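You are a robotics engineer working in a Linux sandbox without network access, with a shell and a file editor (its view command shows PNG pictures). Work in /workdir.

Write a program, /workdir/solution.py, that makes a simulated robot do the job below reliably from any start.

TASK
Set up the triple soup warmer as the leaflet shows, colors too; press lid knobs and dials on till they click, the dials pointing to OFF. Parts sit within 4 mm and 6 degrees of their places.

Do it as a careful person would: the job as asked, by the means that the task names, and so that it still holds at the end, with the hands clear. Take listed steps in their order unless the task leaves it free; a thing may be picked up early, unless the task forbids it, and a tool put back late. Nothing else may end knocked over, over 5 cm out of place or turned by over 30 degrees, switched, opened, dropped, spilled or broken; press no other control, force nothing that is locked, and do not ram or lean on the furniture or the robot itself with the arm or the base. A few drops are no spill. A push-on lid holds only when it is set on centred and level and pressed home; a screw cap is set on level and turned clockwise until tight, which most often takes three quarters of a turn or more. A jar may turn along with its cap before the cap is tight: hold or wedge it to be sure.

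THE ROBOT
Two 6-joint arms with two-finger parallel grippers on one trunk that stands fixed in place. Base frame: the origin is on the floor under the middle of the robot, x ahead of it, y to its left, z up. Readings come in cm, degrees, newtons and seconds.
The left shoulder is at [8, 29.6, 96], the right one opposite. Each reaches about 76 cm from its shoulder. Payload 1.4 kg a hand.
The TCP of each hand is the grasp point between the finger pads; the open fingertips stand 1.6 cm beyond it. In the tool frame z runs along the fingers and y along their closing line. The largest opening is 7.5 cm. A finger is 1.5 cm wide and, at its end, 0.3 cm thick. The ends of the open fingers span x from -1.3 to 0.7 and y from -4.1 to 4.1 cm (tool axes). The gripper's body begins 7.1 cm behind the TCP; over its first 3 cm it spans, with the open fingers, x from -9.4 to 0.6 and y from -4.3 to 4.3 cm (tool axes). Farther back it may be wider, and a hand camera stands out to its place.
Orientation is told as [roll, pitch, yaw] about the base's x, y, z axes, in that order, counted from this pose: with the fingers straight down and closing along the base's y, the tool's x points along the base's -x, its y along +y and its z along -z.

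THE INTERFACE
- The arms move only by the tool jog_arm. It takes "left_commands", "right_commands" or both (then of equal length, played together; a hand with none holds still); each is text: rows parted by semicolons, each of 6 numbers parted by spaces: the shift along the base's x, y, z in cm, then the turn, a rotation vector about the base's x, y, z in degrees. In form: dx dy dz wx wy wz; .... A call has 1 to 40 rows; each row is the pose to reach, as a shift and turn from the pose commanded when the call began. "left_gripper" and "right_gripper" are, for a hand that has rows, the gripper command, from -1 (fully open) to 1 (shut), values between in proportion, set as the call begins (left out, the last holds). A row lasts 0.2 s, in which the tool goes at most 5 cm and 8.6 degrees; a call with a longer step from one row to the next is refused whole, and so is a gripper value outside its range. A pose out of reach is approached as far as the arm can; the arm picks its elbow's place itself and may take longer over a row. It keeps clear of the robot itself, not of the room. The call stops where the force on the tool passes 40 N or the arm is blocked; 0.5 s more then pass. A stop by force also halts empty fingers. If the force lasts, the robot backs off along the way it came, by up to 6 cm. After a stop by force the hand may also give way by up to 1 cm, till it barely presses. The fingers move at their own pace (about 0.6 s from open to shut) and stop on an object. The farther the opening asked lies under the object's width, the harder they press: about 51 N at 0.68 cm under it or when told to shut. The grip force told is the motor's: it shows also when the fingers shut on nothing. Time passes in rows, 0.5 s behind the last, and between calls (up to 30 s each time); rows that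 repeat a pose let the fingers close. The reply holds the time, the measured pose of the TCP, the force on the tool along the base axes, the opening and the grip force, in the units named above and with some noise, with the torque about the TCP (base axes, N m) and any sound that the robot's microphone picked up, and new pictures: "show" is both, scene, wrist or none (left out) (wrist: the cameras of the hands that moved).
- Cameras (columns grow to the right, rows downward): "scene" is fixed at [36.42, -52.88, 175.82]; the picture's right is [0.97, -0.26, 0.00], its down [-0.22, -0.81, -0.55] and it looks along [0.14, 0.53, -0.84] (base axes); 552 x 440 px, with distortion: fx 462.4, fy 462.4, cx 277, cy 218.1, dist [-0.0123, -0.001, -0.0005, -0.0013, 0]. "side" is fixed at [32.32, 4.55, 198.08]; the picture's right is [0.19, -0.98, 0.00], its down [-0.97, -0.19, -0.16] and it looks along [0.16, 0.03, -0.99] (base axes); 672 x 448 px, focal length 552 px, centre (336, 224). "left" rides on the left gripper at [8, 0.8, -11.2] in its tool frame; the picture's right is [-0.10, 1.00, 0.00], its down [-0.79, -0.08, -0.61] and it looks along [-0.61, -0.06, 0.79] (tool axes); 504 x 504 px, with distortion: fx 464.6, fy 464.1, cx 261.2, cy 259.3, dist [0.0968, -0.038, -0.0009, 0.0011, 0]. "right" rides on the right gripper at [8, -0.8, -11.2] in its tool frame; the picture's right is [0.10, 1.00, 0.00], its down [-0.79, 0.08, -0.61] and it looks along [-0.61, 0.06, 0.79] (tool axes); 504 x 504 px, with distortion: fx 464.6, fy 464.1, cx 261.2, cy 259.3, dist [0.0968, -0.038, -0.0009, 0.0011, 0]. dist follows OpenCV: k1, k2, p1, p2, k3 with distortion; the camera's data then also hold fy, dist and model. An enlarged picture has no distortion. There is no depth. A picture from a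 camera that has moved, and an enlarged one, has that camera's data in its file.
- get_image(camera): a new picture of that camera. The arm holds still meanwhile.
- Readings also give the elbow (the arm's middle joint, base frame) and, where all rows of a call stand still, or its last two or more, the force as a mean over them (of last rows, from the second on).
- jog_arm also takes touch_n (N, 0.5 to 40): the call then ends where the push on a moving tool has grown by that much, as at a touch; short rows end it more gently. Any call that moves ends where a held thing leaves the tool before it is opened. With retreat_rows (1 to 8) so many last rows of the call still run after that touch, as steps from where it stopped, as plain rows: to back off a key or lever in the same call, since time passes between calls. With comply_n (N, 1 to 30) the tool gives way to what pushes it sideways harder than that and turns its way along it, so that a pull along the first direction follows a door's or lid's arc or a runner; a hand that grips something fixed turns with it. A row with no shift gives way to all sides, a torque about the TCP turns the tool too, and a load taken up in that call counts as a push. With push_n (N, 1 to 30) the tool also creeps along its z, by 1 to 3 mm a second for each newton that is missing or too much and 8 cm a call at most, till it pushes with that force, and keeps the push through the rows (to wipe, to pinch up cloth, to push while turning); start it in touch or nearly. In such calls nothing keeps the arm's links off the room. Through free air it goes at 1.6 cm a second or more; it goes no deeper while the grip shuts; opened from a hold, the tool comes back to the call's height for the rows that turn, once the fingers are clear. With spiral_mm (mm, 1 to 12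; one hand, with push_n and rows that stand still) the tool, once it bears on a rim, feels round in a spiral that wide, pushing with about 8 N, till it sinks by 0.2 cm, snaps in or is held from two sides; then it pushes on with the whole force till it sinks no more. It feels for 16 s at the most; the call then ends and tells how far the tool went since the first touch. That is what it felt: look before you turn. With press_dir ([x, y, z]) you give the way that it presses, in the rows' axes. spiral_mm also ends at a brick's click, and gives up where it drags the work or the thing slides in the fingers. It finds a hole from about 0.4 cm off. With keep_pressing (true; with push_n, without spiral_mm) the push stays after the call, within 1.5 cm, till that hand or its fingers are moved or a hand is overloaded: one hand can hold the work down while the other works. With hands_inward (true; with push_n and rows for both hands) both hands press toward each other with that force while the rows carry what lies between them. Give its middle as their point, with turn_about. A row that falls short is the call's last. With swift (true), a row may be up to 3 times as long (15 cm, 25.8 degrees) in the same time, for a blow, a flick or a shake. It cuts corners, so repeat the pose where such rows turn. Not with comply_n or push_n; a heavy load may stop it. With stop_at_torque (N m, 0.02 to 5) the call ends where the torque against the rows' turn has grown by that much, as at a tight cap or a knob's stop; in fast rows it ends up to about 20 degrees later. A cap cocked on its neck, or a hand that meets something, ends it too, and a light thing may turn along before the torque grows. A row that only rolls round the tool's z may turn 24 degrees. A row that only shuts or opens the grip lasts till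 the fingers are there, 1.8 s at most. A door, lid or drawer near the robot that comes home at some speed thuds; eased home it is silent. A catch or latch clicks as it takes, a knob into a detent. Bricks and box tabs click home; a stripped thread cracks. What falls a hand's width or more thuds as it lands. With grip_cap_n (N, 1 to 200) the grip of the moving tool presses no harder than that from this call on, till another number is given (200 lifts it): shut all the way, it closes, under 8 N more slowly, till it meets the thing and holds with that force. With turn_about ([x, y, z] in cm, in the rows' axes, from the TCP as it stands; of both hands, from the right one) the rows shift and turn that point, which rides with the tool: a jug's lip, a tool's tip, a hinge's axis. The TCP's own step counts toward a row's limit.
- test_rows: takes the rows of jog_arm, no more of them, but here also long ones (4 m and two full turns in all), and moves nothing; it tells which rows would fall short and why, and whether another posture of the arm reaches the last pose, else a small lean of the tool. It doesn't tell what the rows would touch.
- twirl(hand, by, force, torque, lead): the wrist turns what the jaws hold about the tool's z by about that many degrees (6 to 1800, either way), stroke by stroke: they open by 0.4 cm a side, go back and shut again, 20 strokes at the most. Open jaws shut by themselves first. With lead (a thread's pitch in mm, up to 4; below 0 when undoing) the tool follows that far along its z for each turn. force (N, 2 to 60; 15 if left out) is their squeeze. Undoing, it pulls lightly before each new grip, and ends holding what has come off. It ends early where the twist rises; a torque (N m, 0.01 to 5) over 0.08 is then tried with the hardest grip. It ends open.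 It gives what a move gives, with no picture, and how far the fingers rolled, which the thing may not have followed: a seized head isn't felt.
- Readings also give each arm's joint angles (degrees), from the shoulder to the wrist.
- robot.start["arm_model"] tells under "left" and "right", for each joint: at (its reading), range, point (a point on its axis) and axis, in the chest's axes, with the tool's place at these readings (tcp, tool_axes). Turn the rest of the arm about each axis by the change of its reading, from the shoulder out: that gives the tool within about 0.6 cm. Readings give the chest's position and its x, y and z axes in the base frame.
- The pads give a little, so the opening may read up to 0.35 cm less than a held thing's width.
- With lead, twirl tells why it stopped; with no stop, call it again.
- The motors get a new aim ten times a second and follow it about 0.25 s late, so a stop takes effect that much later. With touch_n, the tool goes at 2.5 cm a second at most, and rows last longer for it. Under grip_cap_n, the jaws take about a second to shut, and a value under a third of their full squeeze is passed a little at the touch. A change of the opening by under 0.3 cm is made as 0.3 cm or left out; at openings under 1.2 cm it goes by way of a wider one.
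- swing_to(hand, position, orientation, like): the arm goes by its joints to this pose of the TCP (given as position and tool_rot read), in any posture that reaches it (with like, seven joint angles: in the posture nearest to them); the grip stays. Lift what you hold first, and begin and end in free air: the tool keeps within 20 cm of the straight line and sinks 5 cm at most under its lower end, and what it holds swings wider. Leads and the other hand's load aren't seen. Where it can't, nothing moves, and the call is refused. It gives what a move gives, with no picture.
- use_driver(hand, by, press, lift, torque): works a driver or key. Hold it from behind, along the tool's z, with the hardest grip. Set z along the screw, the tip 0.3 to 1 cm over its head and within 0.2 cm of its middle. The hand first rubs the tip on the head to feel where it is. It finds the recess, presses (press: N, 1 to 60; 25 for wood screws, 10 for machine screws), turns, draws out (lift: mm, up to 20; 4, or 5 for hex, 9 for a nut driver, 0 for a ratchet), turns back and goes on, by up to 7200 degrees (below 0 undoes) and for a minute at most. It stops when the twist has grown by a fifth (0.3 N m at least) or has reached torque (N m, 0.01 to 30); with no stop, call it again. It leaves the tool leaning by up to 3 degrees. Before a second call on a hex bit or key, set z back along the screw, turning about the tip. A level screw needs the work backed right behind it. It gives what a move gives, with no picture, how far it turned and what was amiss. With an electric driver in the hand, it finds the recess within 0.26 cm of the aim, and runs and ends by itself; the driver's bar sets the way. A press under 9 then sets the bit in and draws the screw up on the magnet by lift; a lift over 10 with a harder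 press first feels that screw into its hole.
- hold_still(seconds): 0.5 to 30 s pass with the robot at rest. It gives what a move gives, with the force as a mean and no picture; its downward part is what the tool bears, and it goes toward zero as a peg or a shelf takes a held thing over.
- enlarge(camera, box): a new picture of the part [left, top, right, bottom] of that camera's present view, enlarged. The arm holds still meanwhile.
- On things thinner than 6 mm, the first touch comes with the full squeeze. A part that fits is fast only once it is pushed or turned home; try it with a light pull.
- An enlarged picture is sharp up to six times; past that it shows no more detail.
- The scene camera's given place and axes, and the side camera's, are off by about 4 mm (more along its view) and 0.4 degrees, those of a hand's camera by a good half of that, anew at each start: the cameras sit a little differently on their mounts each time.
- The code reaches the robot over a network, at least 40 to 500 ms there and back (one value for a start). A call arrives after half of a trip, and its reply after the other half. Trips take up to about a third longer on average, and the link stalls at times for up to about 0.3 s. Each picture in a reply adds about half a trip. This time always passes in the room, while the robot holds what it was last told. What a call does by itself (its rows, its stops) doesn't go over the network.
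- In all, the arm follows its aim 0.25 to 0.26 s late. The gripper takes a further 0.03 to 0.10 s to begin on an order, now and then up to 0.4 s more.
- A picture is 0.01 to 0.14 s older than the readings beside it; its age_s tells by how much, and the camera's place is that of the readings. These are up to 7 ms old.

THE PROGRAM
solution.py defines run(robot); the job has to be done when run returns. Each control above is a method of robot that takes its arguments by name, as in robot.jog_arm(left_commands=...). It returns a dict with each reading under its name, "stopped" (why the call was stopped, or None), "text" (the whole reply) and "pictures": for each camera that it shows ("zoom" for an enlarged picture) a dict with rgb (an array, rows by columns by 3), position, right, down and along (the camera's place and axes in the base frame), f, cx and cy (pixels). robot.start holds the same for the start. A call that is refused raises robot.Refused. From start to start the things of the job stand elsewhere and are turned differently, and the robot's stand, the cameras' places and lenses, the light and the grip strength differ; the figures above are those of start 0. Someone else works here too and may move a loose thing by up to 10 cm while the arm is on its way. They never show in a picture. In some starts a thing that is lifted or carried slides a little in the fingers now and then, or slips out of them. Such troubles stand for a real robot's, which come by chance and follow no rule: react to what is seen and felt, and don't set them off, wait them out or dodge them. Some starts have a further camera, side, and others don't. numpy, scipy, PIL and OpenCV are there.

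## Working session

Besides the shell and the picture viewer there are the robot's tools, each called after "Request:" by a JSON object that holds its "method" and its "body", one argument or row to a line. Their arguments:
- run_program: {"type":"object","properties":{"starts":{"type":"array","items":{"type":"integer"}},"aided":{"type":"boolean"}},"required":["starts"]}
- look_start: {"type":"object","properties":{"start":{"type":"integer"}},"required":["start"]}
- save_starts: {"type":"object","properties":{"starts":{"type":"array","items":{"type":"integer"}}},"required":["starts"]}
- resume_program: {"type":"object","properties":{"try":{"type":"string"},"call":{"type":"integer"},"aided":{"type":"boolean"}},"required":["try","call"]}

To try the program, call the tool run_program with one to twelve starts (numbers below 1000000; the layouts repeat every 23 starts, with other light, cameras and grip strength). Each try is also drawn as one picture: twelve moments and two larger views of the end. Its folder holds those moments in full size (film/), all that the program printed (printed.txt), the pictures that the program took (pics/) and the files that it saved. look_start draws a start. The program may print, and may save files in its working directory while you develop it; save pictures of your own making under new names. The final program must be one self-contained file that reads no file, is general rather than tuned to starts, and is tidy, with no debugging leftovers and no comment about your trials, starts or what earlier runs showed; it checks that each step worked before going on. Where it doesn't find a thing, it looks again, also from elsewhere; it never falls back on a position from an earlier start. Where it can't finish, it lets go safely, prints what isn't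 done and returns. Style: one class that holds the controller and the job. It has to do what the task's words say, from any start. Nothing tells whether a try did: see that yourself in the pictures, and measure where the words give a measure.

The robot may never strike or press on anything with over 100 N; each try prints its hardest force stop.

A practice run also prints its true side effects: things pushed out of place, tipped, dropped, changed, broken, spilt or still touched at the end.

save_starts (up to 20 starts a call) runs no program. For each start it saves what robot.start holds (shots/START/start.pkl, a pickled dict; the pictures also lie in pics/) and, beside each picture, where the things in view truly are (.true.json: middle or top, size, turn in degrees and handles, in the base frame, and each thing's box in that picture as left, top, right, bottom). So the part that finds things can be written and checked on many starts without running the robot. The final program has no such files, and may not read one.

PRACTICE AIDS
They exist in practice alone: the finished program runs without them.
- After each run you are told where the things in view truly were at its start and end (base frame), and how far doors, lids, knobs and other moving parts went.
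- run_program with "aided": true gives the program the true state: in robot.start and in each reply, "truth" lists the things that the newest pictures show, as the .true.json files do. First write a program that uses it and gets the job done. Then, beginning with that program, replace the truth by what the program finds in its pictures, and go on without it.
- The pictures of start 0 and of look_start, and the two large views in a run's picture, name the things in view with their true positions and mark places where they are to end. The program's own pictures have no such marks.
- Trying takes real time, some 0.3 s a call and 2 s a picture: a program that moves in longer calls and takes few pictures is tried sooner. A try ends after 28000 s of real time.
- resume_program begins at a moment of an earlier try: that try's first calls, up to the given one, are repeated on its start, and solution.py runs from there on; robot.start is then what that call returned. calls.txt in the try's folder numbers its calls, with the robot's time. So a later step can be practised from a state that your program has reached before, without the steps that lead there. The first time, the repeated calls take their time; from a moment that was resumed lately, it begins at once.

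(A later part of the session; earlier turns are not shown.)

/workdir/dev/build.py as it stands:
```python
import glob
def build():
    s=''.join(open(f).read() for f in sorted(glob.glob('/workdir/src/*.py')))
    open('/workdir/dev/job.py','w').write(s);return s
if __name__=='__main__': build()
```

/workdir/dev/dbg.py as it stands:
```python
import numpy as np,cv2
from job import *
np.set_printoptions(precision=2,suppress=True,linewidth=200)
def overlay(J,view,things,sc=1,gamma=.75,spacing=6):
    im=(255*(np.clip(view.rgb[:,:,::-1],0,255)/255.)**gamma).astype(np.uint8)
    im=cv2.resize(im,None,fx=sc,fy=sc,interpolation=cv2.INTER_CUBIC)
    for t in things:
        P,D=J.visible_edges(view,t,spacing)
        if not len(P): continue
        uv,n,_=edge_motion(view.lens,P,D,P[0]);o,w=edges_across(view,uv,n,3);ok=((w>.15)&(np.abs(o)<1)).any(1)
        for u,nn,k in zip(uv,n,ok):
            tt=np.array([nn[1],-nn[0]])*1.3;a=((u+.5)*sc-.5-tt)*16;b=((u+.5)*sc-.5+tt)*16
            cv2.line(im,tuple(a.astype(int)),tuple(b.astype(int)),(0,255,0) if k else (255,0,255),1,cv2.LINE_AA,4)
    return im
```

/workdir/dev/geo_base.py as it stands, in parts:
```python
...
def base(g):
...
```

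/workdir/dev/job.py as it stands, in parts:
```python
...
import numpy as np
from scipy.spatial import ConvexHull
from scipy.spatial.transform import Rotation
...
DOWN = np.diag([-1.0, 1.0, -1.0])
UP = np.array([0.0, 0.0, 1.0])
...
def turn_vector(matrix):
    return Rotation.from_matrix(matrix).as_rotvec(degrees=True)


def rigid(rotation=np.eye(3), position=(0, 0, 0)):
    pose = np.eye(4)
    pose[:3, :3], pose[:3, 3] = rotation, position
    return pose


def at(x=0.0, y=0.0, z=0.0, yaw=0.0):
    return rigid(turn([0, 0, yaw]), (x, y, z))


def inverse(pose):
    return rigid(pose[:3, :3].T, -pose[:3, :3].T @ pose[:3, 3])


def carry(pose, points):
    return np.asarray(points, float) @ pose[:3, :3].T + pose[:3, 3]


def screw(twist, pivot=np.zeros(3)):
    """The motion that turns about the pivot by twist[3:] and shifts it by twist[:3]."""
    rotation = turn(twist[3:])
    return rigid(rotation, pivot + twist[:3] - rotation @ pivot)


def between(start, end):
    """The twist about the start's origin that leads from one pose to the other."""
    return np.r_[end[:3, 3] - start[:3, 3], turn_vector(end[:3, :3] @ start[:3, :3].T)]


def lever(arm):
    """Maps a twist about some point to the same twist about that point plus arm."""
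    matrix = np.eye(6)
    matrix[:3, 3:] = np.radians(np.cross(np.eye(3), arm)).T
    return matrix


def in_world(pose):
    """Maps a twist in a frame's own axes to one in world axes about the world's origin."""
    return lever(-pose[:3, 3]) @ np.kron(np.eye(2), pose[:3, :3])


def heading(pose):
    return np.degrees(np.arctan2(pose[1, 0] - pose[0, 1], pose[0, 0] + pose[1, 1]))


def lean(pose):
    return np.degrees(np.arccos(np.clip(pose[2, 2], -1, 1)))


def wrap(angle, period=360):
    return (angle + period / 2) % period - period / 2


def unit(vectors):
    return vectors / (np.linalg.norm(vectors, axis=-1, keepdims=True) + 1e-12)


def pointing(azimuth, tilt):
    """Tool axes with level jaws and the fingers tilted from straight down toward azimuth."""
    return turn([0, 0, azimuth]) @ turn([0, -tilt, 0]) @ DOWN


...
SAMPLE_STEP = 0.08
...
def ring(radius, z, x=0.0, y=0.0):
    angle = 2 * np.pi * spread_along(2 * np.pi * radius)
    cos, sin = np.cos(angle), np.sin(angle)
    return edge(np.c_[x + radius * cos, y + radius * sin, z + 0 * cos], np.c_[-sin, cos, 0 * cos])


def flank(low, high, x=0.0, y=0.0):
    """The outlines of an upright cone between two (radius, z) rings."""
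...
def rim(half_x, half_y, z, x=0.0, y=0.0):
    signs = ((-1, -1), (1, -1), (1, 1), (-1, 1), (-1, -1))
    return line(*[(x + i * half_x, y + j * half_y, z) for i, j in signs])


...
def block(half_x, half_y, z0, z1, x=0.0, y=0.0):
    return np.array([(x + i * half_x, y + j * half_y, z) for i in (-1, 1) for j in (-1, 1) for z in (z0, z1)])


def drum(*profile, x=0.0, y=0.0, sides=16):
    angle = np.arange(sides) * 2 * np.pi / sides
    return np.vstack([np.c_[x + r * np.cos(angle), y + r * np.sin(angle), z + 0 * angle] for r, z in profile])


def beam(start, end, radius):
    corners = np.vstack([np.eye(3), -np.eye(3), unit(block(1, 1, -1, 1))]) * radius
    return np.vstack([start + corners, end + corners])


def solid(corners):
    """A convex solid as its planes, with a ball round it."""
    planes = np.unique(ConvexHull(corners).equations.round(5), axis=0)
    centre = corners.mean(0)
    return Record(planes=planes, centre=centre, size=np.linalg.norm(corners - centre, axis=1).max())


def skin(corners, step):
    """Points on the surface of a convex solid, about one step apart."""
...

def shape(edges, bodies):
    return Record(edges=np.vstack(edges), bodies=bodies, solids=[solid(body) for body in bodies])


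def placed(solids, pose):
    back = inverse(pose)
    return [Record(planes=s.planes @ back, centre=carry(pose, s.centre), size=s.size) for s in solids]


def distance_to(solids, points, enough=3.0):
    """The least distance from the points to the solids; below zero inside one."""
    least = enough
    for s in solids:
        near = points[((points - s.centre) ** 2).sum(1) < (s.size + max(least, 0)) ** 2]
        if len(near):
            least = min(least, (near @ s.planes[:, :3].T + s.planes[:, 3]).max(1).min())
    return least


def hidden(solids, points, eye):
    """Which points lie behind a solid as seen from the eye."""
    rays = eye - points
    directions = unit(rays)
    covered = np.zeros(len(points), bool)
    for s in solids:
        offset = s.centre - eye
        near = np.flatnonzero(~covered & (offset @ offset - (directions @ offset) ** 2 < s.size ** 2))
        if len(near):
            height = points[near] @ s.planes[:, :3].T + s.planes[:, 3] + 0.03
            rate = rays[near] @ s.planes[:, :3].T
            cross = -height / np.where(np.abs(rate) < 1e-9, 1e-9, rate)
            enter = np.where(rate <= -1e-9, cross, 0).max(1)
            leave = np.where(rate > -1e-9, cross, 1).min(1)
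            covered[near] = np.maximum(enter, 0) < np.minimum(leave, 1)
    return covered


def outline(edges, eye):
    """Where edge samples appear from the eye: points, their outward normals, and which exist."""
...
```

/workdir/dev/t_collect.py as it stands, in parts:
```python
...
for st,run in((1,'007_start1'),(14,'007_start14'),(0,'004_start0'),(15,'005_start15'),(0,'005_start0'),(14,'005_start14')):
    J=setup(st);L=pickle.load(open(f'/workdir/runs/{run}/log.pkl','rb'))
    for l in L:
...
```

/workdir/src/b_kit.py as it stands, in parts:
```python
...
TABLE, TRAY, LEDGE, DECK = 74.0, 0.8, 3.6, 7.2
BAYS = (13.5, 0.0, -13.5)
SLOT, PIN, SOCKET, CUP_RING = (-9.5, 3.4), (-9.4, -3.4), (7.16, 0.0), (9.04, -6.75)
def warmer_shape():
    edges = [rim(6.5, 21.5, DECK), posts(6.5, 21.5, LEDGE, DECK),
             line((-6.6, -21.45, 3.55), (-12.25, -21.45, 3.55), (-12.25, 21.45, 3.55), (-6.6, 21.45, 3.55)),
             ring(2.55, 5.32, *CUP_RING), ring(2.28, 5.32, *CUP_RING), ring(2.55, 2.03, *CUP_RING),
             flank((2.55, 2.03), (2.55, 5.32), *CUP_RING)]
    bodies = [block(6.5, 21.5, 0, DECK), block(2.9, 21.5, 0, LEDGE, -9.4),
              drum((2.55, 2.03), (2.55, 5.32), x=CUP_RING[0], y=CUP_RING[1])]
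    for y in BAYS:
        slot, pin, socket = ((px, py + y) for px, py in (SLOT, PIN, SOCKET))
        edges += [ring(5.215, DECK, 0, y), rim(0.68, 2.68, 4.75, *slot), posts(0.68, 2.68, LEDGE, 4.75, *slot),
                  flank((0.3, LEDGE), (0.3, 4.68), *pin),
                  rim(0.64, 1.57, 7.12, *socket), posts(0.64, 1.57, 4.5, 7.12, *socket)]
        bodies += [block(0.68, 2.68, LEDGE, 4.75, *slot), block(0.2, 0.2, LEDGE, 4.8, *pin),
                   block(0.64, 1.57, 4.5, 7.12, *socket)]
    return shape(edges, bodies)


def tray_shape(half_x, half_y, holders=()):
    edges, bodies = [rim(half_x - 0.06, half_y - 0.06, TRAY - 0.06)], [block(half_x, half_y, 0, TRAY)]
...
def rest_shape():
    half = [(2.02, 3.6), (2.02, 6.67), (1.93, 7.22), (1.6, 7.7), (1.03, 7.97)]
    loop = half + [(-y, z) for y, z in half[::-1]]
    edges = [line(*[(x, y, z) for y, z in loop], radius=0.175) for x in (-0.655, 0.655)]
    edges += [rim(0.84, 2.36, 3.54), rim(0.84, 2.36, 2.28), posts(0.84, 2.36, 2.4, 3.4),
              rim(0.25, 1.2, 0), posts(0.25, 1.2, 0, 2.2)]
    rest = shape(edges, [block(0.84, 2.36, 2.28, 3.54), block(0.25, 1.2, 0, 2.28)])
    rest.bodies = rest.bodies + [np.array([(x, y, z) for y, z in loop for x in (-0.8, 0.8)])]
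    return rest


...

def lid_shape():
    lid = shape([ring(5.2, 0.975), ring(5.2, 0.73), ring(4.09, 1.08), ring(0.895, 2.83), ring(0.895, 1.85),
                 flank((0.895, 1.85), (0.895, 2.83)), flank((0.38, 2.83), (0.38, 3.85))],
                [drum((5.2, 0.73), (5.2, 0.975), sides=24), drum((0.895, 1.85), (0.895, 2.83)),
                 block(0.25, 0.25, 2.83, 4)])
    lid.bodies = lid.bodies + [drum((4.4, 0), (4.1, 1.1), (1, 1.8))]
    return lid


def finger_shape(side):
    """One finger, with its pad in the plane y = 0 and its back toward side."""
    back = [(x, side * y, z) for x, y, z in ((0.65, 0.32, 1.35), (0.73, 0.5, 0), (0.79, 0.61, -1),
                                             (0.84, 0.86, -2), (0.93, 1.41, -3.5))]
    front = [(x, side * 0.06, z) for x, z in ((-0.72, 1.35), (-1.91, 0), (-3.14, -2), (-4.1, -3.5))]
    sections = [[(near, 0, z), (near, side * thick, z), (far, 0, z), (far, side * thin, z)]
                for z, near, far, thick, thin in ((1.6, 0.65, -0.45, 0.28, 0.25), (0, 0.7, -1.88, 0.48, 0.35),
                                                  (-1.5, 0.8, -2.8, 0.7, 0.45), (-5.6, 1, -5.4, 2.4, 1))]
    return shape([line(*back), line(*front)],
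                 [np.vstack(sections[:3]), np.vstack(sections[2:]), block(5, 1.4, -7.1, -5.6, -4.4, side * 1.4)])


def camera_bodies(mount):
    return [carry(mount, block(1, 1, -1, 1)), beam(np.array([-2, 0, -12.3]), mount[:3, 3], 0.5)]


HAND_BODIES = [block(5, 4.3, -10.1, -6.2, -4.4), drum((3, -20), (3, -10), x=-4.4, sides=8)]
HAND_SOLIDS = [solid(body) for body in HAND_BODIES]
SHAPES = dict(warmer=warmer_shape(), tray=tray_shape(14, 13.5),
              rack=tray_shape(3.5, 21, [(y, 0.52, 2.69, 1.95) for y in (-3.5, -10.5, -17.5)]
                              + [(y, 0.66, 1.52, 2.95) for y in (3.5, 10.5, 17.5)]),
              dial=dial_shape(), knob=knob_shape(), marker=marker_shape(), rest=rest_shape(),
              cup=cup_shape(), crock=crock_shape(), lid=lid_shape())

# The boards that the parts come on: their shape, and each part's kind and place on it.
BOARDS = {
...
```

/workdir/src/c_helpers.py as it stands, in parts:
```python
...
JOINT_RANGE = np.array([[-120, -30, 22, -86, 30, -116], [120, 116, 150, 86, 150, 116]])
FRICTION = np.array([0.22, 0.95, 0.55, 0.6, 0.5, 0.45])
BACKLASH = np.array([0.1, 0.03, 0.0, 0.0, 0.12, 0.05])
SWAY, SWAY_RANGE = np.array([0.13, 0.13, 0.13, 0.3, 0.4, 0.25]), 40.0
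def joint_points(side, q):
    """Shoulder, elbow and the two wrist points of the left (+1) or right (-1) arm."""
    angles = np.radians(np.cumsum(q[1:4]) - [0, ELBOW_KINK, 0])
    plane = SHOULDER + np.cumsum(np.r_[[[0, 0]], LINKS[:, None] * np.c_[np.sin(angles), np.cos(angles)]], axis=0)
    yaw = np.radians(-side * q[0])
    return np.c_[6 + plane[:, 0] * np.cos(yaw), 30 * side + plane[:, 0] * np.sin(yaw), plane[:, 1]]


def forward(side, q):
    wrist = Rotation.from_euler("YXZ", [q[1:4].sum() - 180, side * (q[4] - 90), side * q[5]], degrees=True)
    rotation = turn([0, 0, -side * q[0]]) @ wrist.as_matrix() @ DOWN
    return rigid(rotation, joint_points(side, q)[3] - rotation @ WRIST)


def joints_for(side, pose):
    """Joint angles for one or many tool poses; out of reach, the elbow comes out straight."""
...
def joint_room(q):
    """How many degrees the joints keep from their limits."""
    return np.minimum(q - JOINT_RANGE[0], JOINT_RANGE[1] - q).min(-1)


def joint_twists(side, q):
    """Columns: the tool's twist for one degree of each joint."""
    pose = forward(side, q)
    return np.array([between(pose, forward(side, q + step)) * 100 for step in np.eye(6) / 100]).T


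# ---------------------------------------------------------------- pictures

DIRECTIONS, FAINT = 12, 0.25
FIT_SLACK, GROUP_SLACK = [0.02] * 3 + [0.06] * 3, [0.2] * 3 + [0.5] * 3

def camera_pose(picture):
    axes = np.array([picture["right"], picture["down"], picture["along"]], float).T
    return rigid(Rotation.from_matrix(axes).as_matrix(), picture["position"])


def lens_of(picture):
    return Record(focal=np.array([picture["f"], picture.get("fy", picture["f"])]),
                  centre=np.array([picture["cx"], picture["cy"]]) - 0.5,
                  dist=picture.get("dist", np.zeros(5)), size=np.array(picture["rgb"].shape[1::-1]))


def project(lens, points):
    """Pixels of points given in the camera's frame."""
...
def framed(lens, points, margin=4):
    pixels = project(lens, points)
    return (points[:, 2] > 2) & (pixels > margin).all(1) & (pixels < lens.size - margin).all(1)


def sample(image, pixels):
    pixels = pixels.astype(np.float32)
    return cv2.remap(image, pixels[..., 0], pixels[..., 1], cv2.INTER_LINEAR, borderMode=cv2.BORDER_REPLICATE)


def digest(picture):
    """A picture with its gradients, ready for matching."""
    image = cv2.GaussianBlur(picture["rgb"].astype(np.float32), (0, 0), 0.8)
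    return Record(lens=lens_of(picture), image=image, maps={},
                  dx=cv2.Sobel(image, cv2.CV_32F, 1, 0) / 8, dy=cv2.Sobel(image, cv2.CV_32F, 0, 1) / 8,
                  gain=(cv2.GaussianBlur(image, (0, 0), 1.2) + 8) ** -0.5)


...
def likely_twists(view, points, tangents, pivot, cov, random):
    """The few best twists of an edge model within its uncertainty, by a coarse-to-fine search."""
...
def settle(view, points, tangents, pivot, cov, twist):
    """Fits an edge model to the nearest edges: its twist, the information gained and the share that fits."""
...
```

```bash
cd /workdir && grep -v -e '^left' -e '^chest' runs/008_start0/printed.txt | head -85 | cut -c1-190
```

```text
go dq [-0.08  0.04  0.02 -0.25  0.15 -0.18] dx [ 0.12 -0.09 -0.02 -0.15 -0.23  0.03] sag [ 0.03 -0.01 -0.01  0.08 -0.05  0.05] t 3.6
down dq [ 0.13 -0.26  0.45 -0.29  0.14  0.12] dx [-0.03  0.08  0.02 -0.08 -0.12 -0.03] sag [-0.01  0.07 -0.14  0.16 -0.09  0.02] t 6.4
down dq [-0.05  0.98 -0.6   0.42  0.12  0.15] dx [-0.1  -0.09 -0.58 -0.23  0.77 -0.23] sag [ 0.   -0.23  0.04  0.04 -0.12 -0.03] t 7.8
down dq [ 0.07  0.07 -0.49  0.62 -0.19 -0.32] dx [-0.06  0.08  0.15  0.06  0.21  0.43] sag [-0.04 -0.28  0.38 -0.39  0.01  0.2 ] t 9.0
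down dq [-0.01 -0.02  0.   -0.37  0.36  0.18] dx [ 0.18 -0.07  0.03 -0.22 -0.44 -0.28] sag [-0.03 -0.26  0.38 -0.13 -0.24  0.07] t 10.2
down dq [-0.06 -0.08  0.82 -0.64 -0.02 -0.06] dx [-0.11 -0.08 -0.29 -0.02  0.1   0.  ] sag [-0.03 -0.2  -0.2   0.31 -0.23  0.12] t 11.4
fine want [0.   0.   0.   0.18 0.11 0.  ] got [-0.06  0.06  0.25  0.39  0.05 -0.15]
fine want [ 0.   -0.37 -0.28 -0.32  0.    0.  ] got [-0.08 -0.42 -0.4  -0.58  0.03  0.01]
fine want [0.26 0.   0.   0.   0.   0.  ] got [ 0.4  -0.08 -0.15 -0.07  0.11  0.  ]
fine want [ 0.36  0.11 -0.32  0.15  0.36 -0.26] got [ 0.1   0.16 -0.84  1.07  0.04 -0.19]
fine want [ 0.    0.    0.   -0.23 -0.11  0.  ] got [ 0.17  0.2  -0.3  -0.3  -0.23 -0.13]
fine want [ 0.   -0.29 -0.28 -0.22  0.    0.  ] got [ 0.09 -0.36 -0.39 -0.75 -0.09 -0.01]
fine want [0.4 0.  0.  0.  0.  0. ] got [ 0.43 -0.    0.05 -0.05  0.08 -0.06]
fine want [ 0.31  0.22 -0.14  0.32  0.26  0.19] got [ 0.36  0.45 -0.58  0.94  0.59  0.35]
fine want [ 0.    0.    0.   -0.37 -0.38  0.  ] got [ 0.13  0.05  0.23 -0.99 -0.25  0.12]
fine want [ 0.    0.2  -0.28  0.2   0.    0.  ] got [ 0.02  0.17 -0.35  0.57 -0.2   0.02]
fine want [0.22 0.   0.   0.   0.   0.  ] got [ 0.18  0.05  0.08  0.57 -0.12 -0.01]
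fine want [-0.13  0.35 -0.34 -0.17  0.36  0.12] got [-0.25  0.15 -0.18 -0.57  0.15  0.14]
touch dq [ 0.23 -0.38 -0.42  1.09 -0.27  0.13] dx [-0.16  0.27  0.48  0.23  0.35  0.18] sag [ 0.1  -0.17  0.57  0.15 -0.05 -0.06] t 27.2
push [0, 0, -3] F [-2.5, -0.4, 1.8] lead [-0.1   1.3   0.14  0.34  0.02 -0.  ] tau [ 0.09 -0.43  0.31  0.56 -0.05 -0.02] pos [ 56.25 -19.66  76.8 ]
push [0, 0, -6] F [-0.2, 0.3, 5.2] lead [-0.1   1.92  1.31  0.12  0.03 -0.01] tau [ 0.16 -2.5  -1.27 -0.02 -0.07  0.03] pos [ 56.28 -19.65  76.69]
push [0, 0, -10] F [0.8, 0.2, 9.5] lead [-0.08  3.21  2.12  0.29  0.06  0.  ] tau [-0.   -4.74 -2.62 -0.26 -0.06  0.04] pos [ 56.26 -19.67  76.61]
push [0, 0, -15] F [-0.2, 0.6, 13.5] lead [-0.07  4.92  2.78  0.8   0.09  0.  ] tau [ 0.34 -6.57 -3.39 -0.14 -0.09  0.  ] pos [ 56.19 -19.69  76.44]
push [0, 4, -15] F [-0.5, -2.9, 13.7] lead [ 0.99  4.77  2.72  0.17 -3.29  0.82] tau [-1.4  -6.49 -3.15  0.08  0.49 -0.13] pos [ 56.12 -19.24  76.46]
push [0, -4, -15] F [-1.9, 2.2, 13.8] lead [-1.33  5.08  2.81  1.43  3.44 -0.91] tau [ 1.29 -6.46 -3.05  0.17 -0.49  0.14] pos [ 56.22 -19.97  76.42]
push [4, 0, -15] F [0.3, -0.1, 13.7] lead [-0.32  4.48  1.86 -1.82  0.66 -0.12] tau [-0.1  -6.67 -3.5  -0.17  0.    0.02] pos [ 56.28 -19.78  76.52]
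push [-4, 0, -15] F [2.2, 0.4, 16.6] lead [ 0.01  5.58  3.26  3.52 -0.57  0.17] tau [-0.02 -8.54 -4.93 -0.76  0.02 -0.01] pos [ 55.96 -19.51  76.36]
push [0, 0, -8] F [1.5, -0.1, 8.1] lead [-0.08  2.82  1.22  0.6   0.04  0.  ] tau [-0.21 -4.19 -2.48 -0.42  0.06 -0.02] pos [ 56.25 -19.67  76.66]
push [0, 0, 0] F [-0.5, -0.1, 1.7] lead [-0.09  0.14 -0.01 -0.13  0.    0.01] tau [ 0.01 -0.81 -0.35  0.03  0.02 -0.02] pos [ 56.31 -19.65  76.89]
t: 49.6
right_position: [56.31, -19.66, 76.58]
right_tool_rot: [0.3, -14.7, 10.2]
right_wrist_force: [-2.2, -1.5, 11.5]
right_mean force: [-1.9, -0.3, 8.23]
right_torque: [-0.01, 0.19, -0.02]
right_finger_gap: 0.0
right_grip_force: 39.9
right_joint angles: [11.5, 62.3, 0.0, 58.3, 44.6, 90.1, 1.3]
right_elbow: [30.91, -24.9, 108.29]
right joints allow a turn about the tool's z of: [120.0, -120.0]
after [-3.5, 0.1, 11.8] [ 56.32 -19.65  76.58]
up dq [ 0.1  -0.91 11.   -9.38 -0.12 -0.  ] dx [-0.51  0.02 -4.1  -0.03  0.71  0.13] sag [ 0.1  -0.17  0.57  0.15 -0.05 -0.06] t 52.8
down dq [ 0.21 -0.17 -0.21  0.68  0.7  -0.66] dx [-0.1  -0.09  0.13 -1.01  0.12  0.23] sag [ 0.03 -0.11  0.63 -0.06 -0.26  0.14] t 55.6
down dq [-0.19 -0.5   0.52  0.19  0.33 -0.29] dx [-0.21 -0.34  0.08 -0.47  0.12 -0.2 ] sag [ 0.09  0.04  0.47 -0.11 -0.36  0.22] t 57.0
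down dq [-0.   -0.3   0.12  0.58 -0.11 -0.22] dx [-0.21 -0.03  0.06 -0.14  0.38  0.23] sag [ 0.09  0.25  0.39 -0.52 -0.29  0.38] t 58.2
down dq [-0.    0.01  0.21 -0.32  0.13 -0.08] dx [-0.01 -0.05 -0.06 -0.13 -0.12 -0.03] sag [ 0.09  0.24  0.24 -0.29 -0.38  0.43] t 59.4
down dq [ 0.07 -0.05  0.23 -0.48  0.02  0.12] dx [ 0.03  0.07  0.02  0.12 -0.28 -0.03] sag [ 0.09  0.28  0.08  0.04 -0.39  0.35] t 60.6
fine want [ 0.    0.    0.    0.15 -0.24  0.  ] got [ 0.05  0.17 -0.08  0.92  0.01  0.06]
fine want [0.   0.12 0.22 0.16 0.   0.  ] got [-0.1   0.11  0.32  0.66 -0.32  0.02]
fine want [-0.13  0.    0.    0.    0.    0.  ] got [-0.27  0.06 -0.08  0.02 -0.04 -0.05]
fine want [ 0.16  0.38  0.21 -0.13  0.29  0.38] got [ 0.27  0.24  0.15 -0.79  0.28  0.19]
fine want [ 0.    0.    0.   -0.39 -0.25  0.  ] got [ 0.03  0.17  0.02 -0.4  -0.28  0.24]
fine want [ 0.   -0.4  -0.38  0.24  0.    0.  ] got [-0.02 -0.26 -1.18  0.93 -0.23  0.05]
fine want [0.33 0.   0.   0.   0.   0.  ] got [ 0.24  0.02 -0.09 -0.03  0.03  0.03]
fine want [-0.22 -0.32 -0.31  0.38 -0.13  0.32] got [-0.34 -0.22 -0.35  0.15 -0.25  0.48]
fine want [0.   0.   0.   0.39 0.1  0.  ] got [-0.07  0.02 -0.05  0.03  0.05 -0.05]
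fine want [ 0.   -0.39  0.14 -0.39  0.    0.  ] got [ 0.05 -0.3   0.46 -0.56  0.05  0.02]
fine want [0.37 0.   0.   0.   0.   0.  ] got [ 0.37 -0.15  0.09 -0.24  0.16  0.04]
fine want [-0.34  0.38 -0.18 -0.26 -0.23 -0.38] got [-0.3   0.16 -0.3  -0.46 -0.25 -0.32]
touch dq [ 0.1  -1.1  -0.42  0.12 -0.07 -0.02] dx [ 0.57  0.23  1.16  0.32 -1.37  0.17] sag [ 0.23  0.31  0.49 -0.19 -0.41  0.32] t 76.4
push [0, 0, -3] F [-0.1, 1.0, 2.4] lead [ 0.13  1.26  0.62  1.02 -0.03  0.09] tau [ 0.53 -1.2  -0.78 -0.32 -0.2   0.07] pos [ 57.07 -19.9   77.56]
push [0, 0, -6] F [-0.8, -0.3, 4.9] lead [ 0.11  2.22  1.23  2.35 -0.07  0.08] tau [-0.03 -2.34 -1.29 -0.53  0.01 -0.04] pos [ 57.05 -19.89  77.46]
push [0, 0, -10] F [-3.3, -0.6, 11.1] lead [ 0.08  3.52  1.99  4.07 -0.12  0.05] tau [ 0.06 -4.88 -2.21 -0.75 -0.02 -0.02] pos [ 56.97 -19.88  77.3 ]
push [0, 0, -15] F [-1.6, -1.0, 15.2] lead [ 0.01  5.15  3.04  6.14 -0.2  -0.  ] tau [-0.35 -7.17 -4.05 -1.57  0.13 -0.03] pos [ 56.9  -19.84  77.14]
push [0, 4, -15] F [-1.3, -2.6, 13.9] lead [ 1.14  5.14  2.6   6.   -3.54  0.9 ] tau [-1.21 -6.6  -3.71 -1.48  0.45 -0.11] pos [ 56.82 -19.42  77.18]
push [0, -4, -15] F [-2.3, 3.9, 13.2] lead [-1.18  5.39  2.81  7.11  3.22 -0.79] tau [ 2.22 -6.27 -3.57 -1.42 -0.74  0.23] pos [ 56.9  -20.2   77.13]
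push [4, 0, -15] F [-4.9, -0.4, 11.8] lead [-0.15  4.77  1.72  4.35  0.42 -0.07] tau [ 0.35 -5.   -1.91 -0.6  -0.13  0.  ] pos [ 56.99 -19.99  77.24]
push [-4, 0, -15] F [-0.9, -0.3, 14.5] lead [ 0.09  5.77  3.23  9.39 -0.88  0.24] tau [-0.02 -7.04 -4.21 -1.75 -0.   -0.02] pos [ 56.67 -19.68  76.98]
push [0, 0, -8] F [-1.1, 0.8, 4.6] lead [ 0.01  3.05  0.99  4.1  -0.22  0.16] tau [ 0.51 -2.12 -1.11 -0.43 -0.17  0.07] pos [ 56.97 -19.86  77.4 ]
push [0, 0, 0] F [-1.4, -0.1, -0.1] lead [ 0.16  0.4  -0.16  0.26 -0.09  0.34] tau [ 0.09  0.26  0.51  0.25 -0.04  0.02] pos [ 57.22 -19.94  77.78]
t: 98.9
right_position: [59.02, -19.53, 77.44]
right_tool_rot: [-0.2, -48.3, 10.3]
right_wrist_force: [-5.0, -0.7, 8.3]
right_mean force: [-5.82, -0.85, 7.89]
right_torque: [-0.03, 0.1, -0.02]
right_finger_gap: 0.0
right_grip_force: 39.4
right_joint angles: [11.4, 46.0, 0.0, 102.1, -16.4, 91.1, 0.8]
right_elbow: [26.59, -25.8, 114.29]
right joints allow a turn about the tool's z of: [120.0, -120.0]
after [-4.0, -0.5, 8.6] [ 59.03 -19.54  77.45]
up dq [-0.07  4.11  3.46 -7.27 -0.22 -0.12] dx [-0.02 -0.01 -4.06  0.02  0.31  0.17] sag [ 0.23  0.31  0.49 -0.19 -0.41  0.32] t 102.3
```

```bash
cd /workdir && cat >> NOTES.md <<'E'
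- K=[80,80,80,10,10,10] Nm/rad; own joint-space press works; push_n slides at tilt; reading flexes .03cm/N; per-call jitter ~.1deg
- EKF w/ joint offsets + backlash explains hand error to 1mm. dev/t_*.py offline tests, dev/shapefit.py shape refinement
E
python3 - <<'E'
s=open('src/a_geometry.py').read()
a=s.index('def distance_to');b=s.index('def hidden')
s=s[:a]+'''def gaps(solids, poses, cloud, enough=3.0):
    """The least distance of a cloud of points from each solid (rows) at each of its poses (columns)."""
    points = (cloud @ poses[:, :3, :3].transpose(0, 2, 1) + poses[:, None, :3, 3]).reshape(-1, 3)
    squares, least = (points ** 2).sum(1), np.full((len(solids), len(poses)), enough)
    for row, s in zip(least, solids):
        near = np.flatnonzero(squares - 2 * points @ s.centre < (s.size + enough) ** 2 - s.centre @ s.centre)
        np.minimum.at(row, near // len(cloud), (points[near] @ s.planes[:, :3].T + s.planes[:, 3]).max(1))
    return least


'''+s[b:]
s=s.replace('''    return Record(edges=np.vstack(edges), bodies=bodies, solids=[solid(body) for body in bodies])
''','''    """A thing's edges, the solids that hide what lies behind it, and those and the points that can collide."""
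    solids = [solid(body) for body in bodies]
    return Record(edges=np.vstack(edges), solids=solids, bulk=solids + [solid(body) for body in open_bodies],
                  cloud=np.vstack([skin(body, step) for body in [*bodies, *open_bodies]]))
''').replace('def shape(edges, bodies):','def shape(edges, bodies, open_bodies=(), step=1.0):')
s=s.replace('''def wrap(angle''','''def levelled(pose):
    return at(*pose[:3, 3], heading(pose))


def wrap(angle''')
s=s.replace('from scipy.spatial import ConvexHull','from scipy.optimize import linear_sum_assignment\nfrom scipy.spatial import ConvexHull')
open('src/a_geometry.py','w').write(s)
s=open('src/b_kit.py').read()
s=s.replace('''    rest = shape(edges, [block(0.84, 2.36, 2.28, 3.54), block(0.25, 1.2, 0, 2.28)])
    rest.bodies = rest.bodies + [np.array([(x, y, z) for y, z in loop for x in (-0.8, 0.8)])]
    return rest
''','''    return shape(edges, [block(0.84, 2.36, 2.28, 3.54), block(0.25, 1.2, 0, 2.28)],
                 [np.array([(x, 1.08 * y, z + 0.15) for y, z in loop for x in (-0.83, 0.83)])])
''')
a=s.index('def lid_shape');b=s.index('def finger_shape')
s=s[:a]+'''def lid_shape():
    return shape([ring(5.2, 0.975), ring(5.2, 0.73), ring(4.09, 1.08), ring(0.895, 2.83), ring(0.895, 1.85),
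                  flank((0.895, 1.85), (0.895, 2.83)), flank((0.38, 2.83), (0.38, 3.85))],
                 [drum((5.2, 0.73), (5.2, 0.975), sides=24), drum((0.895, 1.85), (0.895, 2.83)),
                  block(0.25, 0.25, 2.83, 4)], [drum((4.4, 0), (4.1, 1.1), (1, 1.8))])


'''+s[b:]
s=s.replace('''    return shape(edges, bodies)


def tray''','''    return shape(edges, bodies, step=6)


def tray''').replace('''    return shape(edges, bodies)


def dial''','''    return shape(edges, bodies, step=6)


def dial''')
s=s.replace('''[np.vstack(sections[:3]), np.vstack(sections[2:]), block(5, 1.4, -7.1, -5.6, -4.4, side * 1.4)])''','''[np.vstack(sections[:3]), np.vstack(sections[2:]), block(5, 1.4, -7.1, -5.6, -4.4, side * 1.4)])''')
a=s.index('# The boards')
s=s[:a]+'''# The boards of the kit: their shape, the side of the warmer to search first, and the parts that they bring.
BOARDS = {
    "warmer": ("warmer", None, []),
    "crock tray": ("tray", (-6, 40), [("crock", 7.2, -6.8), ("crock", -7.2, 6.8), ("crock", 7.2, 6.8),
                                      ("cup", -7.2, -6.8)]),
    "lid tray": ("tray", (-6, -38), [("lid", -7.2, -6.8), ("lid", 7.2, 6.8), ("lid", 7.2, -6.8)]
                 + [(kind, x, 11 - 4.8 * i) for kind, x in (("dial", -10.5), ("knob", -4.5)) for i in range(3)]),
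    "rack": ("rack", (-18, 0), [("rest", 0, y) for y in (17.5, 10.5, 3.5)]
             + [("marker", 0, y) for y in (-3.5, -10.5, -17.5)]),
}

# The leaflet's steps in their order, each with its seats from left to right, and the colours in that order.
LEAFLET = {
    "dial": [(PIN[0], PIN[1] + y, LEDGE) for y in BAYS],
    "marker": [(SLOT[0], SLOT[1] + y, LEDGE) for y in BAYS],
    "rest": [(SOCKET[0], y, 4.85) for y in BAYS],
    "cup": [(*CUP_RING, 2.3)],
    "crock": [(0, y, 0.87) for y in BAYS],
    "lid": [(0, 0, 6.44)] * 3,
    "knob": [(0, 0, 2.83)] * 3,
}
STACKED_ON = {"lid": "crock", "knob": "lid"}
COLOURS, COLOURED = ("cream", "red", "green"), ("marker", "crock")


def handling(width, opening, tips, entry, drops=(0.1,), ahead=0.0, walls=(0,), symmetry=0, flat=False, press=False):
    """How a kind of part is handled.

    width, opening: between the pads, holding and coming down; tips: height of the fingertips on the part;
    ahead, walls: the pads' place ahead of and beside its axis; entry: depth of its seat; drops: heights to let go at;
    symmetry: the turn after which it looks the same (0 if round); flat: it is gripped square and can't stand alone.
    """
    return Record(**locals())


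HANDLING = dict(
    dial=handling(3.0, 4.6, 0.4, 1.25, symmetry=360, press=True),
    marker=handling(4.6, 6.2, 1.9, 1.15, symmetry=360, flat=True),
    rest=handling(4.4, 6.0, 5.4, 2.3, (0.1, 0.6, 1.1), ahead=0.45, symmetry=180, flat=True),
    cup=handling(4.07, 5.3, 6.3, 3.0, (0.2, 1.0, 1.6, 2.1)),
    crock=handling(1.0, 2.6, 5.9, 6.35, (0.6,), walls=(-5.15, 5.15)),
    lid=handling(1.8, 3.8, 1.95, 0.75),
    knob=handling(2.8, 4.4, 0.7, 1.2, press=True),
)
'''
open('src/b_kit.py','w').write(s)
s=open('src/c_helpers.py').read()
s=s.replace('''FRICTION = np.array([0.22, 0.95, 0.55, 0.6, 0.5, 0.45])
''','''FRICTION = np.array([0.22, 0.95, 0.48, 0.35, 0.5, 0.42])
STIFFNESS = np.array([80.0, 80.0, 80.0, 10.0, 10.0, 10.0])
PAD, FINGERTIP = np.array([-0.15, 0.0, 0.75]), np.array([0.65, 0.0, 1.6])
''')
s=s.replace('''

# ---------------------------------------------------------------- pictures
''','''

def lead_for(side, q, force):
    """How far the joints' aims must lie beyond their angles for the tool to push with this force."""
    return np.degrees(np.degrees(joint_twists(side, q)[:3]).T @ force / 100 / STIFFNESS)


def grasps_for(rule):
    """Tool poses in a part's frame, by wall, tilt and azimuth, and their tilts."""
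    tilts, azimuths = np.arange(2.0, 70, 3), (0, 180) if rule.flat else range(0, 360, 8)
    poses = np.zeros((len(rule.walls), len(tilts), len(azimuths), 4, 4))
    spins = np.array([at(yaw=azimuth) for azimuth in azimuths])
    for i, wall in enumerate(rule.walls):
        for j, tilt in enumerate(tilts):
            axes = pointing(0, tilt)
            poses[i, j] = spins @ rigid(axes, (rule.ahead - axes[0] @ PAD, wall, rule.tips - axes[2] @ FINGERTIP))
    return poses, tilts[:, None]


def straight_line(start, end):
    twist = between(start, end)
    count = int(max(np.linalg.norm(twist[:3]), np.linalg.norm(twist[3:]) / 3)) + 1
    return np.array([screw(twist * (i + 1) / count, start[:3, 3]) @ start for i in range(count)])


# ---------------------------------------------------------------- pictures
''')
open('src/c_helpers.py','w').write(s)
E
cat > src/d_estimate.py <<'E'


# ---------------------------------------------------------------- the controller and the job

class SoupWarmerJob:
    def __init__(self, robot):
        self.robot = robot
        self.random = np.random.default_rng(0)
        self.frames, self.things, self.cov = [], [], np.zeros((0, 0))
        self.boards, self.seats = {}, []
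        pictures = robot.start["pictures"]
        self.fixed = [self.add_camera(name, None, camera_pose(pictures[name]), pictures[name], 0.5, 0.4)
                      for name in ("scene", "side") if name in pictures]
        self.arms = [self.add_arm("left", 1), self.add_arm("right", -1)]

    # ------------------------------------------------------------ frames and their filter

    def add_frame(self, name, parent, pose, sigma, **more):
        size = len(self.cov)
        self.cov = np.pad(self.cov, (0, 6))
        frame = Record(name=name, parent=parent, pose=pose, slots=slice(size, size + 6),
                       basis=np.eye(6), learnt=np.zeros(6), **more)
        self.frames.append(frame)
        self.loosen(frame, sigma)
        return frame

    def add_camera(self, name, parent, pose, picture, shift, swing):
        return self.add_frame(name, parent, pose, [shift] * 3 + [swing] * 3, lens=lens_of(picture))

    def add_arm(self, name, side):
        start, arm = self.robot.start, Record(name=name, side=side, slack=np.zeros(6), load=None, finger_fits=0)
        arm.base = self.add_frame(name + " base", None, at(8, 30 * side, 96), [0.4] * 3 + [0.2, 0.5, 0.2])
        arm.flange = self.add_frame(name + " joints", arm.base, np.eye(4), [0.5, 1.0, 1.0, 2.0, 1.5, 3.5])
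        arm.bend = self.add_frame(name + " bend", arm.flange, np.eye(4), [0.25] * 3 + [0.5] * 3)
        arm.hand = self.add_frame(name + " hand", arm.bend, np.eye(4), SWAY)
        arm.fingers = [self.add_frame("finger", arm.hand, np.eye(4), np.zeros(6), kind="finger", shape=shape_)
                       for shape_ in FINGERS]
        self.take_reading(arm, start)
        arm.aim, arm.sag = arm.q, np.zeros(6)
        arm.mount = inverse(arm.read) @ camera_pose(start["pictures"][name])
        arm.camera = self.add_camera(name, arm.hand, arm.mount, start["pictures"][name], 0.2, 0.25)
        arm.body = shape([np.zeros((0, 10))], camera_bodies(arm.mount), step=0.9)
        arm.cloud = np.vstack([arm.body.cloud] + [skin(body, 2.2) for body in HAND_BODIES])
        return arm

    def take_reading(self, arm, reply):
        angles = reply[arm.name + "_tool_rot"]
        self.set_read(arm, rigid(Rotation.from_euler("xyz", angles, degrees=True).as_matrix() @ DOWN,
                                 reply[arm.name + "_position"]))
        arm.gap, arm.force = reply[arm.name + "_finger_gap"], np.array(reply[arm.name + "_wrist_force"])
        for finger, side in zip(arm.fingers, (1, -1)):
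            finger.pose = at(y=side * arm.gap / 2)

    def set_read(self, arm, pose):
        """Takes in where the motors say the tool is; what was learnt about its sway fades with the way gone."""
        q = joints_for(arm.side, pose)
        way = q - getattr(arm, "q", q)
        arm.q, arm.read, arm.slack = q, pose, np.clip(arm.slack - way, -BACKLASH, BACKLASH)
        true = q + arm.slack + arm.flange.learnt
        arm.flange.pose = at(-8, -30 * arm.side, -96) @ forward(arm.side, true)
        arm.flange.basis = np.kron(np.eye(2), arm.flange.pose[:3, :3].T) @ joint_twists(arm.side, true)
        kept = np.exp(-np.linalg.norm(way) / SWAY_RANGE)
        arm.hand.pose = screw(kept * between(np.eye(4), arm.hand.pose))
        self.remap(arm.hand, kept * np.eye(6))
        self.loosen(arm.hand, SWAY * np.sqrt(1 - kept ** 2))

    def world(self, frame):
        return np.eye(4) if frame is None else self.world(frame.parent) @ frame.pose

    def relative(self, frame, origin):
        return inverse(self.world(origin)) @ self.world(frame)

    def drift(self, frame):
        """Maps the filter's errors to a frame's twist, in world axes about the world's origin."""
        if frame is None:
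            return np.zeros((6, len(self.cov)))
        matrix = self.drift(frame.parent)
        matrix[:, frame.slots] += in_world(self.world(frame)) @ frame.basis
        return matrix

    def drift_from(self, frame, origin):
        """The same for its twist against another frame, in its own axes."""
        return np.linalg.solve(in_world(self.world(frame)), self.drift(frame) - self.drift(origin))

    def doubt(self, frame, origin):
        matrix = self.drift_from(frame, origin)
        return np.sqrt(np.abs(np.diag(matrix @ self.cov @ matrix.T)))

    def loosen(self, frame, sigma):
        self.cov[frame.slots, frame.slots] += np.diag(np.square(sigma)) if np.ndim(sigma) == 1 else sigma

    def remap(self, frame, matrix):
        self.cov[frame.slots] = matrix @ self.cov[frame.slots]
        self.cov[:, frame.slots] = self.cov[:, frame.slots] @ matrix.T

    def reset(self, frame, parent, pose, sigma):
        frame.parent, frame.pose = parent, pose
        self.remap(frame, np.zeros((6, 6)))
        self.loosen(frame, sigma)

    def hang(self, frame, parent):
        """Lets a frame ride on another one from now on."""
        change = np.eye(len(self.cov))
        change[frame.slots] = self.drift_from(frame, parent)
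        self.cov = change @ self.cov @ change.T
        frame.pose, frame.parent = self.relative(frame, parent), parent

    def correct(self, matrix, cov, information, twist):
        """The filter's update, from a fitted twist whose prior covariance was cov."""
        cross = self.cov @ matrix.T
        change = cross @ np.linalg.solve(cov, twist)
        self.cov -= cross @ information @ np.linalg.solve(np.eye(len(cov)) + cov @ information, cross.T)
        self.cov = (self.cov + self.cov.T) / 2
        for frame in self.frames:
            step = screw(frame.basis @ change[frame.slots])
            frame.pose, frame.learnt = frame.pose @ step, frame.learnt + change[frame.slots]
            if hasattr(frame, "kind") and np.trace(step) < 3.999:
                self.remap(frame, np.kron(np.eye(2), step[:3, :3].T))

    def observe(self, matrix, values, sigma):
        """The filter's update from measured values of some of its errors."""
        cov = matrix @ self.cov @ matrix.T + 1e-8 * np.eye(len(matrix))
        noise = np.diag(np.square(sigma))
        self.correct(matrix, cov, np.linalg.inv(noise), cov @ np.linalg.solve(cov + noise, values))

    def rest_on(self, part, pose):
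        """Tells the filter that a part stands level at the height of this pose on its parent."""
        error = between(np.eye(4), inverse(part.pose) @ at(*part.pose[:2, 3], pose[2, 3], heading(part.pose)))
        self.observe(self.drift_from(part, part.parent)[2:5], error[2:5], [0.04, 0.4, 0.4])

    # ------------------------------------------------------------ seeing

    def arm_solids(self, arm, links=True):
        pose = self.world(arm.hand)
        solids = placed(HAND_SOLIDS, pose)
        for finger in arm.fingers:
            solids += placed(finger.shape.solids, pose @ finger.pose)
        if links:
            points = joint_points(arm.side, arm.q)
            solids += [solid(beam(a, b, 4.2)) for a, b in zip(points, points[1:])] + placed(arm.body.solids, pose)
        return solids

    def present(self):
        return [thing for thing in self.things if not thing.lost]

    def blockers(self, camera):
        solids = [s for arm in self.arms for s in self.arm_solids(arm, camera is not arm.camera)]
        return solids + [s for thing in self.present() for s in placed(thing.shape.solids, self.world(thing))]

    def visible_edges(self, view, thing, spacing=3.5):
        """Points and tangents of the edges that a thing should show, in the camera's frame."""
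        eye, pose, edges = self.world(view.camera), self.world(thing), thing.shape.edges
        points, normals, facing = outline(edges, carry(inverse(pose), eye[:3, 3]))
        seen = inverse(eye) @ pose
        local = carry(seen, points)
        density = facing * SAMPLE_STEP * view.lens.focal[0] / np.maximum(local[:, 2], 2) / spacing
        keep = np.flatnonzero((edges[:, 9] < density) & framed(view.lens, local))
        keep = keep[~hidden(view.blockers, carry(pose, points[keep]), eye[:3, 3])]
        keep = keep[::len(keep) // 500 + 1]
        tangents = unit(edges[keep, 3:6] - edges[keep, 7:8] * normals[keep])
        return local[keep], tangents @ seen[:3, :3].T

    def fit(self, view, things, slack=FIT_SLACK, jump=None, needed=0.4):
        """Fits things to a picture as one rigid group; with jump, the first may have moved by that covariance."""
        shown = [self.visible_edges(view, thing) for thing in things]
        points, tangents = (np.vstack(part) for part in zip(*shown))
        if len(points) < 20:
            return None
        pivot = points.mean(0)
        to_pivot = np.linalg.inv(in_world(self.world(view.camera) @ at(*pivot)))
        drift = sum(len(s[0]) * self.drift(thing) for s, thing in zip(shown, things) if len(s[0])) / len(points)
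        matrix = to_pivot @ (drift - self.drift(view.camera))
        cov = matrix @ self.cov @ matrix.T + np.diag(np.square(slack))
        if jump is not None:
            cov += matrix[:, things[0].slots] @ jump @ matrix[:, things[0].slots].T
        points, tangents = points[::len(points) // 600 + 1], tangents[::len(points) // 600 + 1]
        fit = max((settle(view, points, tangents, pivot, cov, twist)
                   for twist in likely_twists(view, points, tangents, pivot, cov, self.random)), key=lambda f: f.score)
        fit.matrix, fit.cov, fit.good = matrix, cov, fit.quality > needed + 3 / fit.count
        return fit

    def accept(self, fit):
        if fit and fit.good:
            self.correct(fit.matrix, fit.cov, fit.information, fit.twist)
        return fit

    def track(self, view, thing, jump):
        """Fits one thing where it should be, or where it has slipped or been pushed to if that fits clearly better."""
        fit = self.fit(view, [thing])
        if fit and fit.quality < 0.9:
            moved = self.fit(view, [thing], jump=jump)
            if moved.good and moved.score > fit.score + 0.07:
                self.loosen(thing, jump)
                self.accept(moved)
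                view.blockers = self.blockers(view.camera)
                return self.accept(self.fit(view, [thing], GROUP_SLACK))
        return self.accept(fit)

    def jump_of(self, thing):
        """The covariance of a sudden move: a slide between the pads, or a push over the table."""
        if any(arm.load is thing for arm in self.arms):
            pad = lever(thing.pose[:3, 3] - PAD)
            root = np.kron(np.eye(2), thing.pose[:3, :3].T) @ pad @ np.diag([0.35, 0.06, 0.35, 1.5, 6, 1.5])
            return root @ root.T
        return np.diag(np.square([0.3, 0.3, 0.01, 0.02, 0.02, 0.7] if thing.parent is None
                                 else [0.5, 0.5, 0.05, 0.5, 0.5, 4]))

    def take_view(self, camera, around=None, size=11):
        """A new picture; a fixed camera's is enlarged around a point."""
        if around is None:
            picture = self.robot.get_image(camera=camera.name)["pictures"][camera.name]
        else:
            point, lens = carry(inverse(self.world(camera)), around), camera.lens
            half = lens.size * np.clip(size * lens.focal[0] / point[2] / lens.size[1], 1 / 12, 0.5)
            centre = np.clip(project(lens, point), half, lens.size - half)
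            box = [int(v) for v in np.r_[centre - half, centre + half]]
            picture = self.robot.enlarge(camera=camera.name, box=box)["pictures"]["zoom"]
        for arm in self.arms:
            if camera is arm.camera:
                self.set_read(arm, camera_pose(picture) @ inverse(arm.mount))
        view = digest(picture)
        view.camera, view.blockers = camera, self.blockers(camera)
        return view

    def study(self, view, focus=()):
        """Corrects the filter from a picture. Returns how well each thing in focus fits, None where it isn't in view."""
        for arm in self.arms:
            if view.camera is arm.camera and arm.finger_fits < 4 and arm.gap > 4 and arm.load is None:
                fit = self.accept(self.fit(view, arm.fingers, [0.08] * 3 + [0.1] * 3, needed=0.5))
                arm.finger_fits += bool(fit and fit.good)
                view.blockers = self.blockers(view.camera)
        counts = [(len(self.visible_edges(view, t)[0]), t) for t in self.present()
                  if not any(arm.load is t for arm in self.arms)]
        still = [t for count, t in sorted(counts, key=lambda pair: -pair[0]) if count >= 20]
        if still and self.doubt(view.camera, still[0])[3:].max() > 0.3:
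            self.accept(self.fit(view, still, GROUP_SLACK, needed=0.25))
            view.blockers = self.blockers(view.camera)
        others = [t for t in still if not any(t is f for f in focus)]
        for thing in others[:6] + [t for t in others[6:] if t.sightings < 2]:
            self.note(view, thing, self.accept(self.fit(view, [thing])))
        return [self.note(view, thing, self.track(view, thing, self.jump_of(thing))) for thing in focus]

    def note(self, view, thing, fit):
        """Counts a sighting and reads the thing's colour or pointer."""
        if fit and fit.good:
            thing.sightings += 1
            if thing.kind in COLOURED:
                colours = self.colours_at(view, thing, thing.shape.cloud * (0.98, 0.98, 0.99))
                if np.isfinite(colours[:, 0]).sum() > 8:
                    red, green = np.nanmedian(colours, axis=0)[:2]
                    thing.tints.append((red - green) / (red + green + 10))
            if thing.kind == "dial":
                self.read_pointer(view, thing)
        return fit and fit.good

    def colours_at(self, view, thing, points):
        eye, points = self.world(view.camera), carry(self.world(thing), points)
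        local = carry(inverse(eye), points)
        colours = sample(view.image, project(view.lens, local)[None])[0]
        colours[hidden(view.blockers, points, eye[:3, 3]) | ~framed(view.lens, local)] = np.nan
        return colours

    def read_pointer(self, view, dial):
        """Measures the dial's turn from its red stripe, which lies along its -x."""
        eye = self.relative(view.camera, dial)[:3, 3] - 1.8 * UP
        scale = view.lens.focal[0] * eye[2] / (eye @ eye)
        angles = np.arange(-180, 180, 2.0)
        rays = -np.c_[np.cos(np.radians(angles)), np.sin(np.radians(angles)), 0 * angles]
        colours = self.colours_at(view, dial, np.vstack([r * rays + 1.82 * UP for r in (0.7, 0.85, 1.0, 1.15)]))
        redness = ((colours[:, 0] - colours[:, 1]) / (colours[:, 0] + colours[:, 1] + 20)).reshape(4, -1).mean(0)
        if scale < 5 or np.isfinite(redness).mean() < 0.5:
            return
        redness -= np.nanmedian(redness)
        peak = np.nanargmax(redness)
        around = redness[(peak + np.arange(-10, 11)) % len(angles)]
        if redness[peak] > 0.06 and np.isfinite(around).all():
            weights = np.maximum(around - 0.4 * redness[peak], 0)
            angle = wrap(angles[peak] + 2 * weights @ np.arange(-10, 11) / weights.sum())
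            if abs(angle) > 5 + 3 * self.doubt(dial, view.camera)[5]:
                self.loosen(dial, [0, 0, 0, 0, 0, abs(angle)])
            self.observe(self.drift_from(dial, view.camera)[5:], [angle], [0.7 + 20 / scale])
            dial.pointer_seen = True

    def look(self, arm, focus, fixed=0):
        """Looks with a hand's camera, then with up to so many fixed ones that have the last thing in sight."""
        results = [self.study(self.take_view(arm.camera), focus)] if arm else []
        sights = [(len(self.visible_edges(Record(camera=c, lens=c.lens, blockers=self.blockers(c)), focus[-1], 0.5)[0]), i)
                  for i, c in enumerate(self.fixed if fixed else [])]
        for count, i in sorted(sights, reverse=True)[:fixed]:
            if count > 25:
                around = carry(self.world(focus[-1]), 2 * UP)
                results.append(self.study(self.take_view(self.fixed[i], around), focus))
        return [result[-1] for result in results]
E
sed -i 's/^HAND_SOLIDS = .*/&\nFINGERS = finger_shape(1), finger_shape(-1)/' src/b_kit.py
cat > src/e_motion.py <<'E'

    # ------------------------------------------------------------ moving

    def joints(self, arm, poses):
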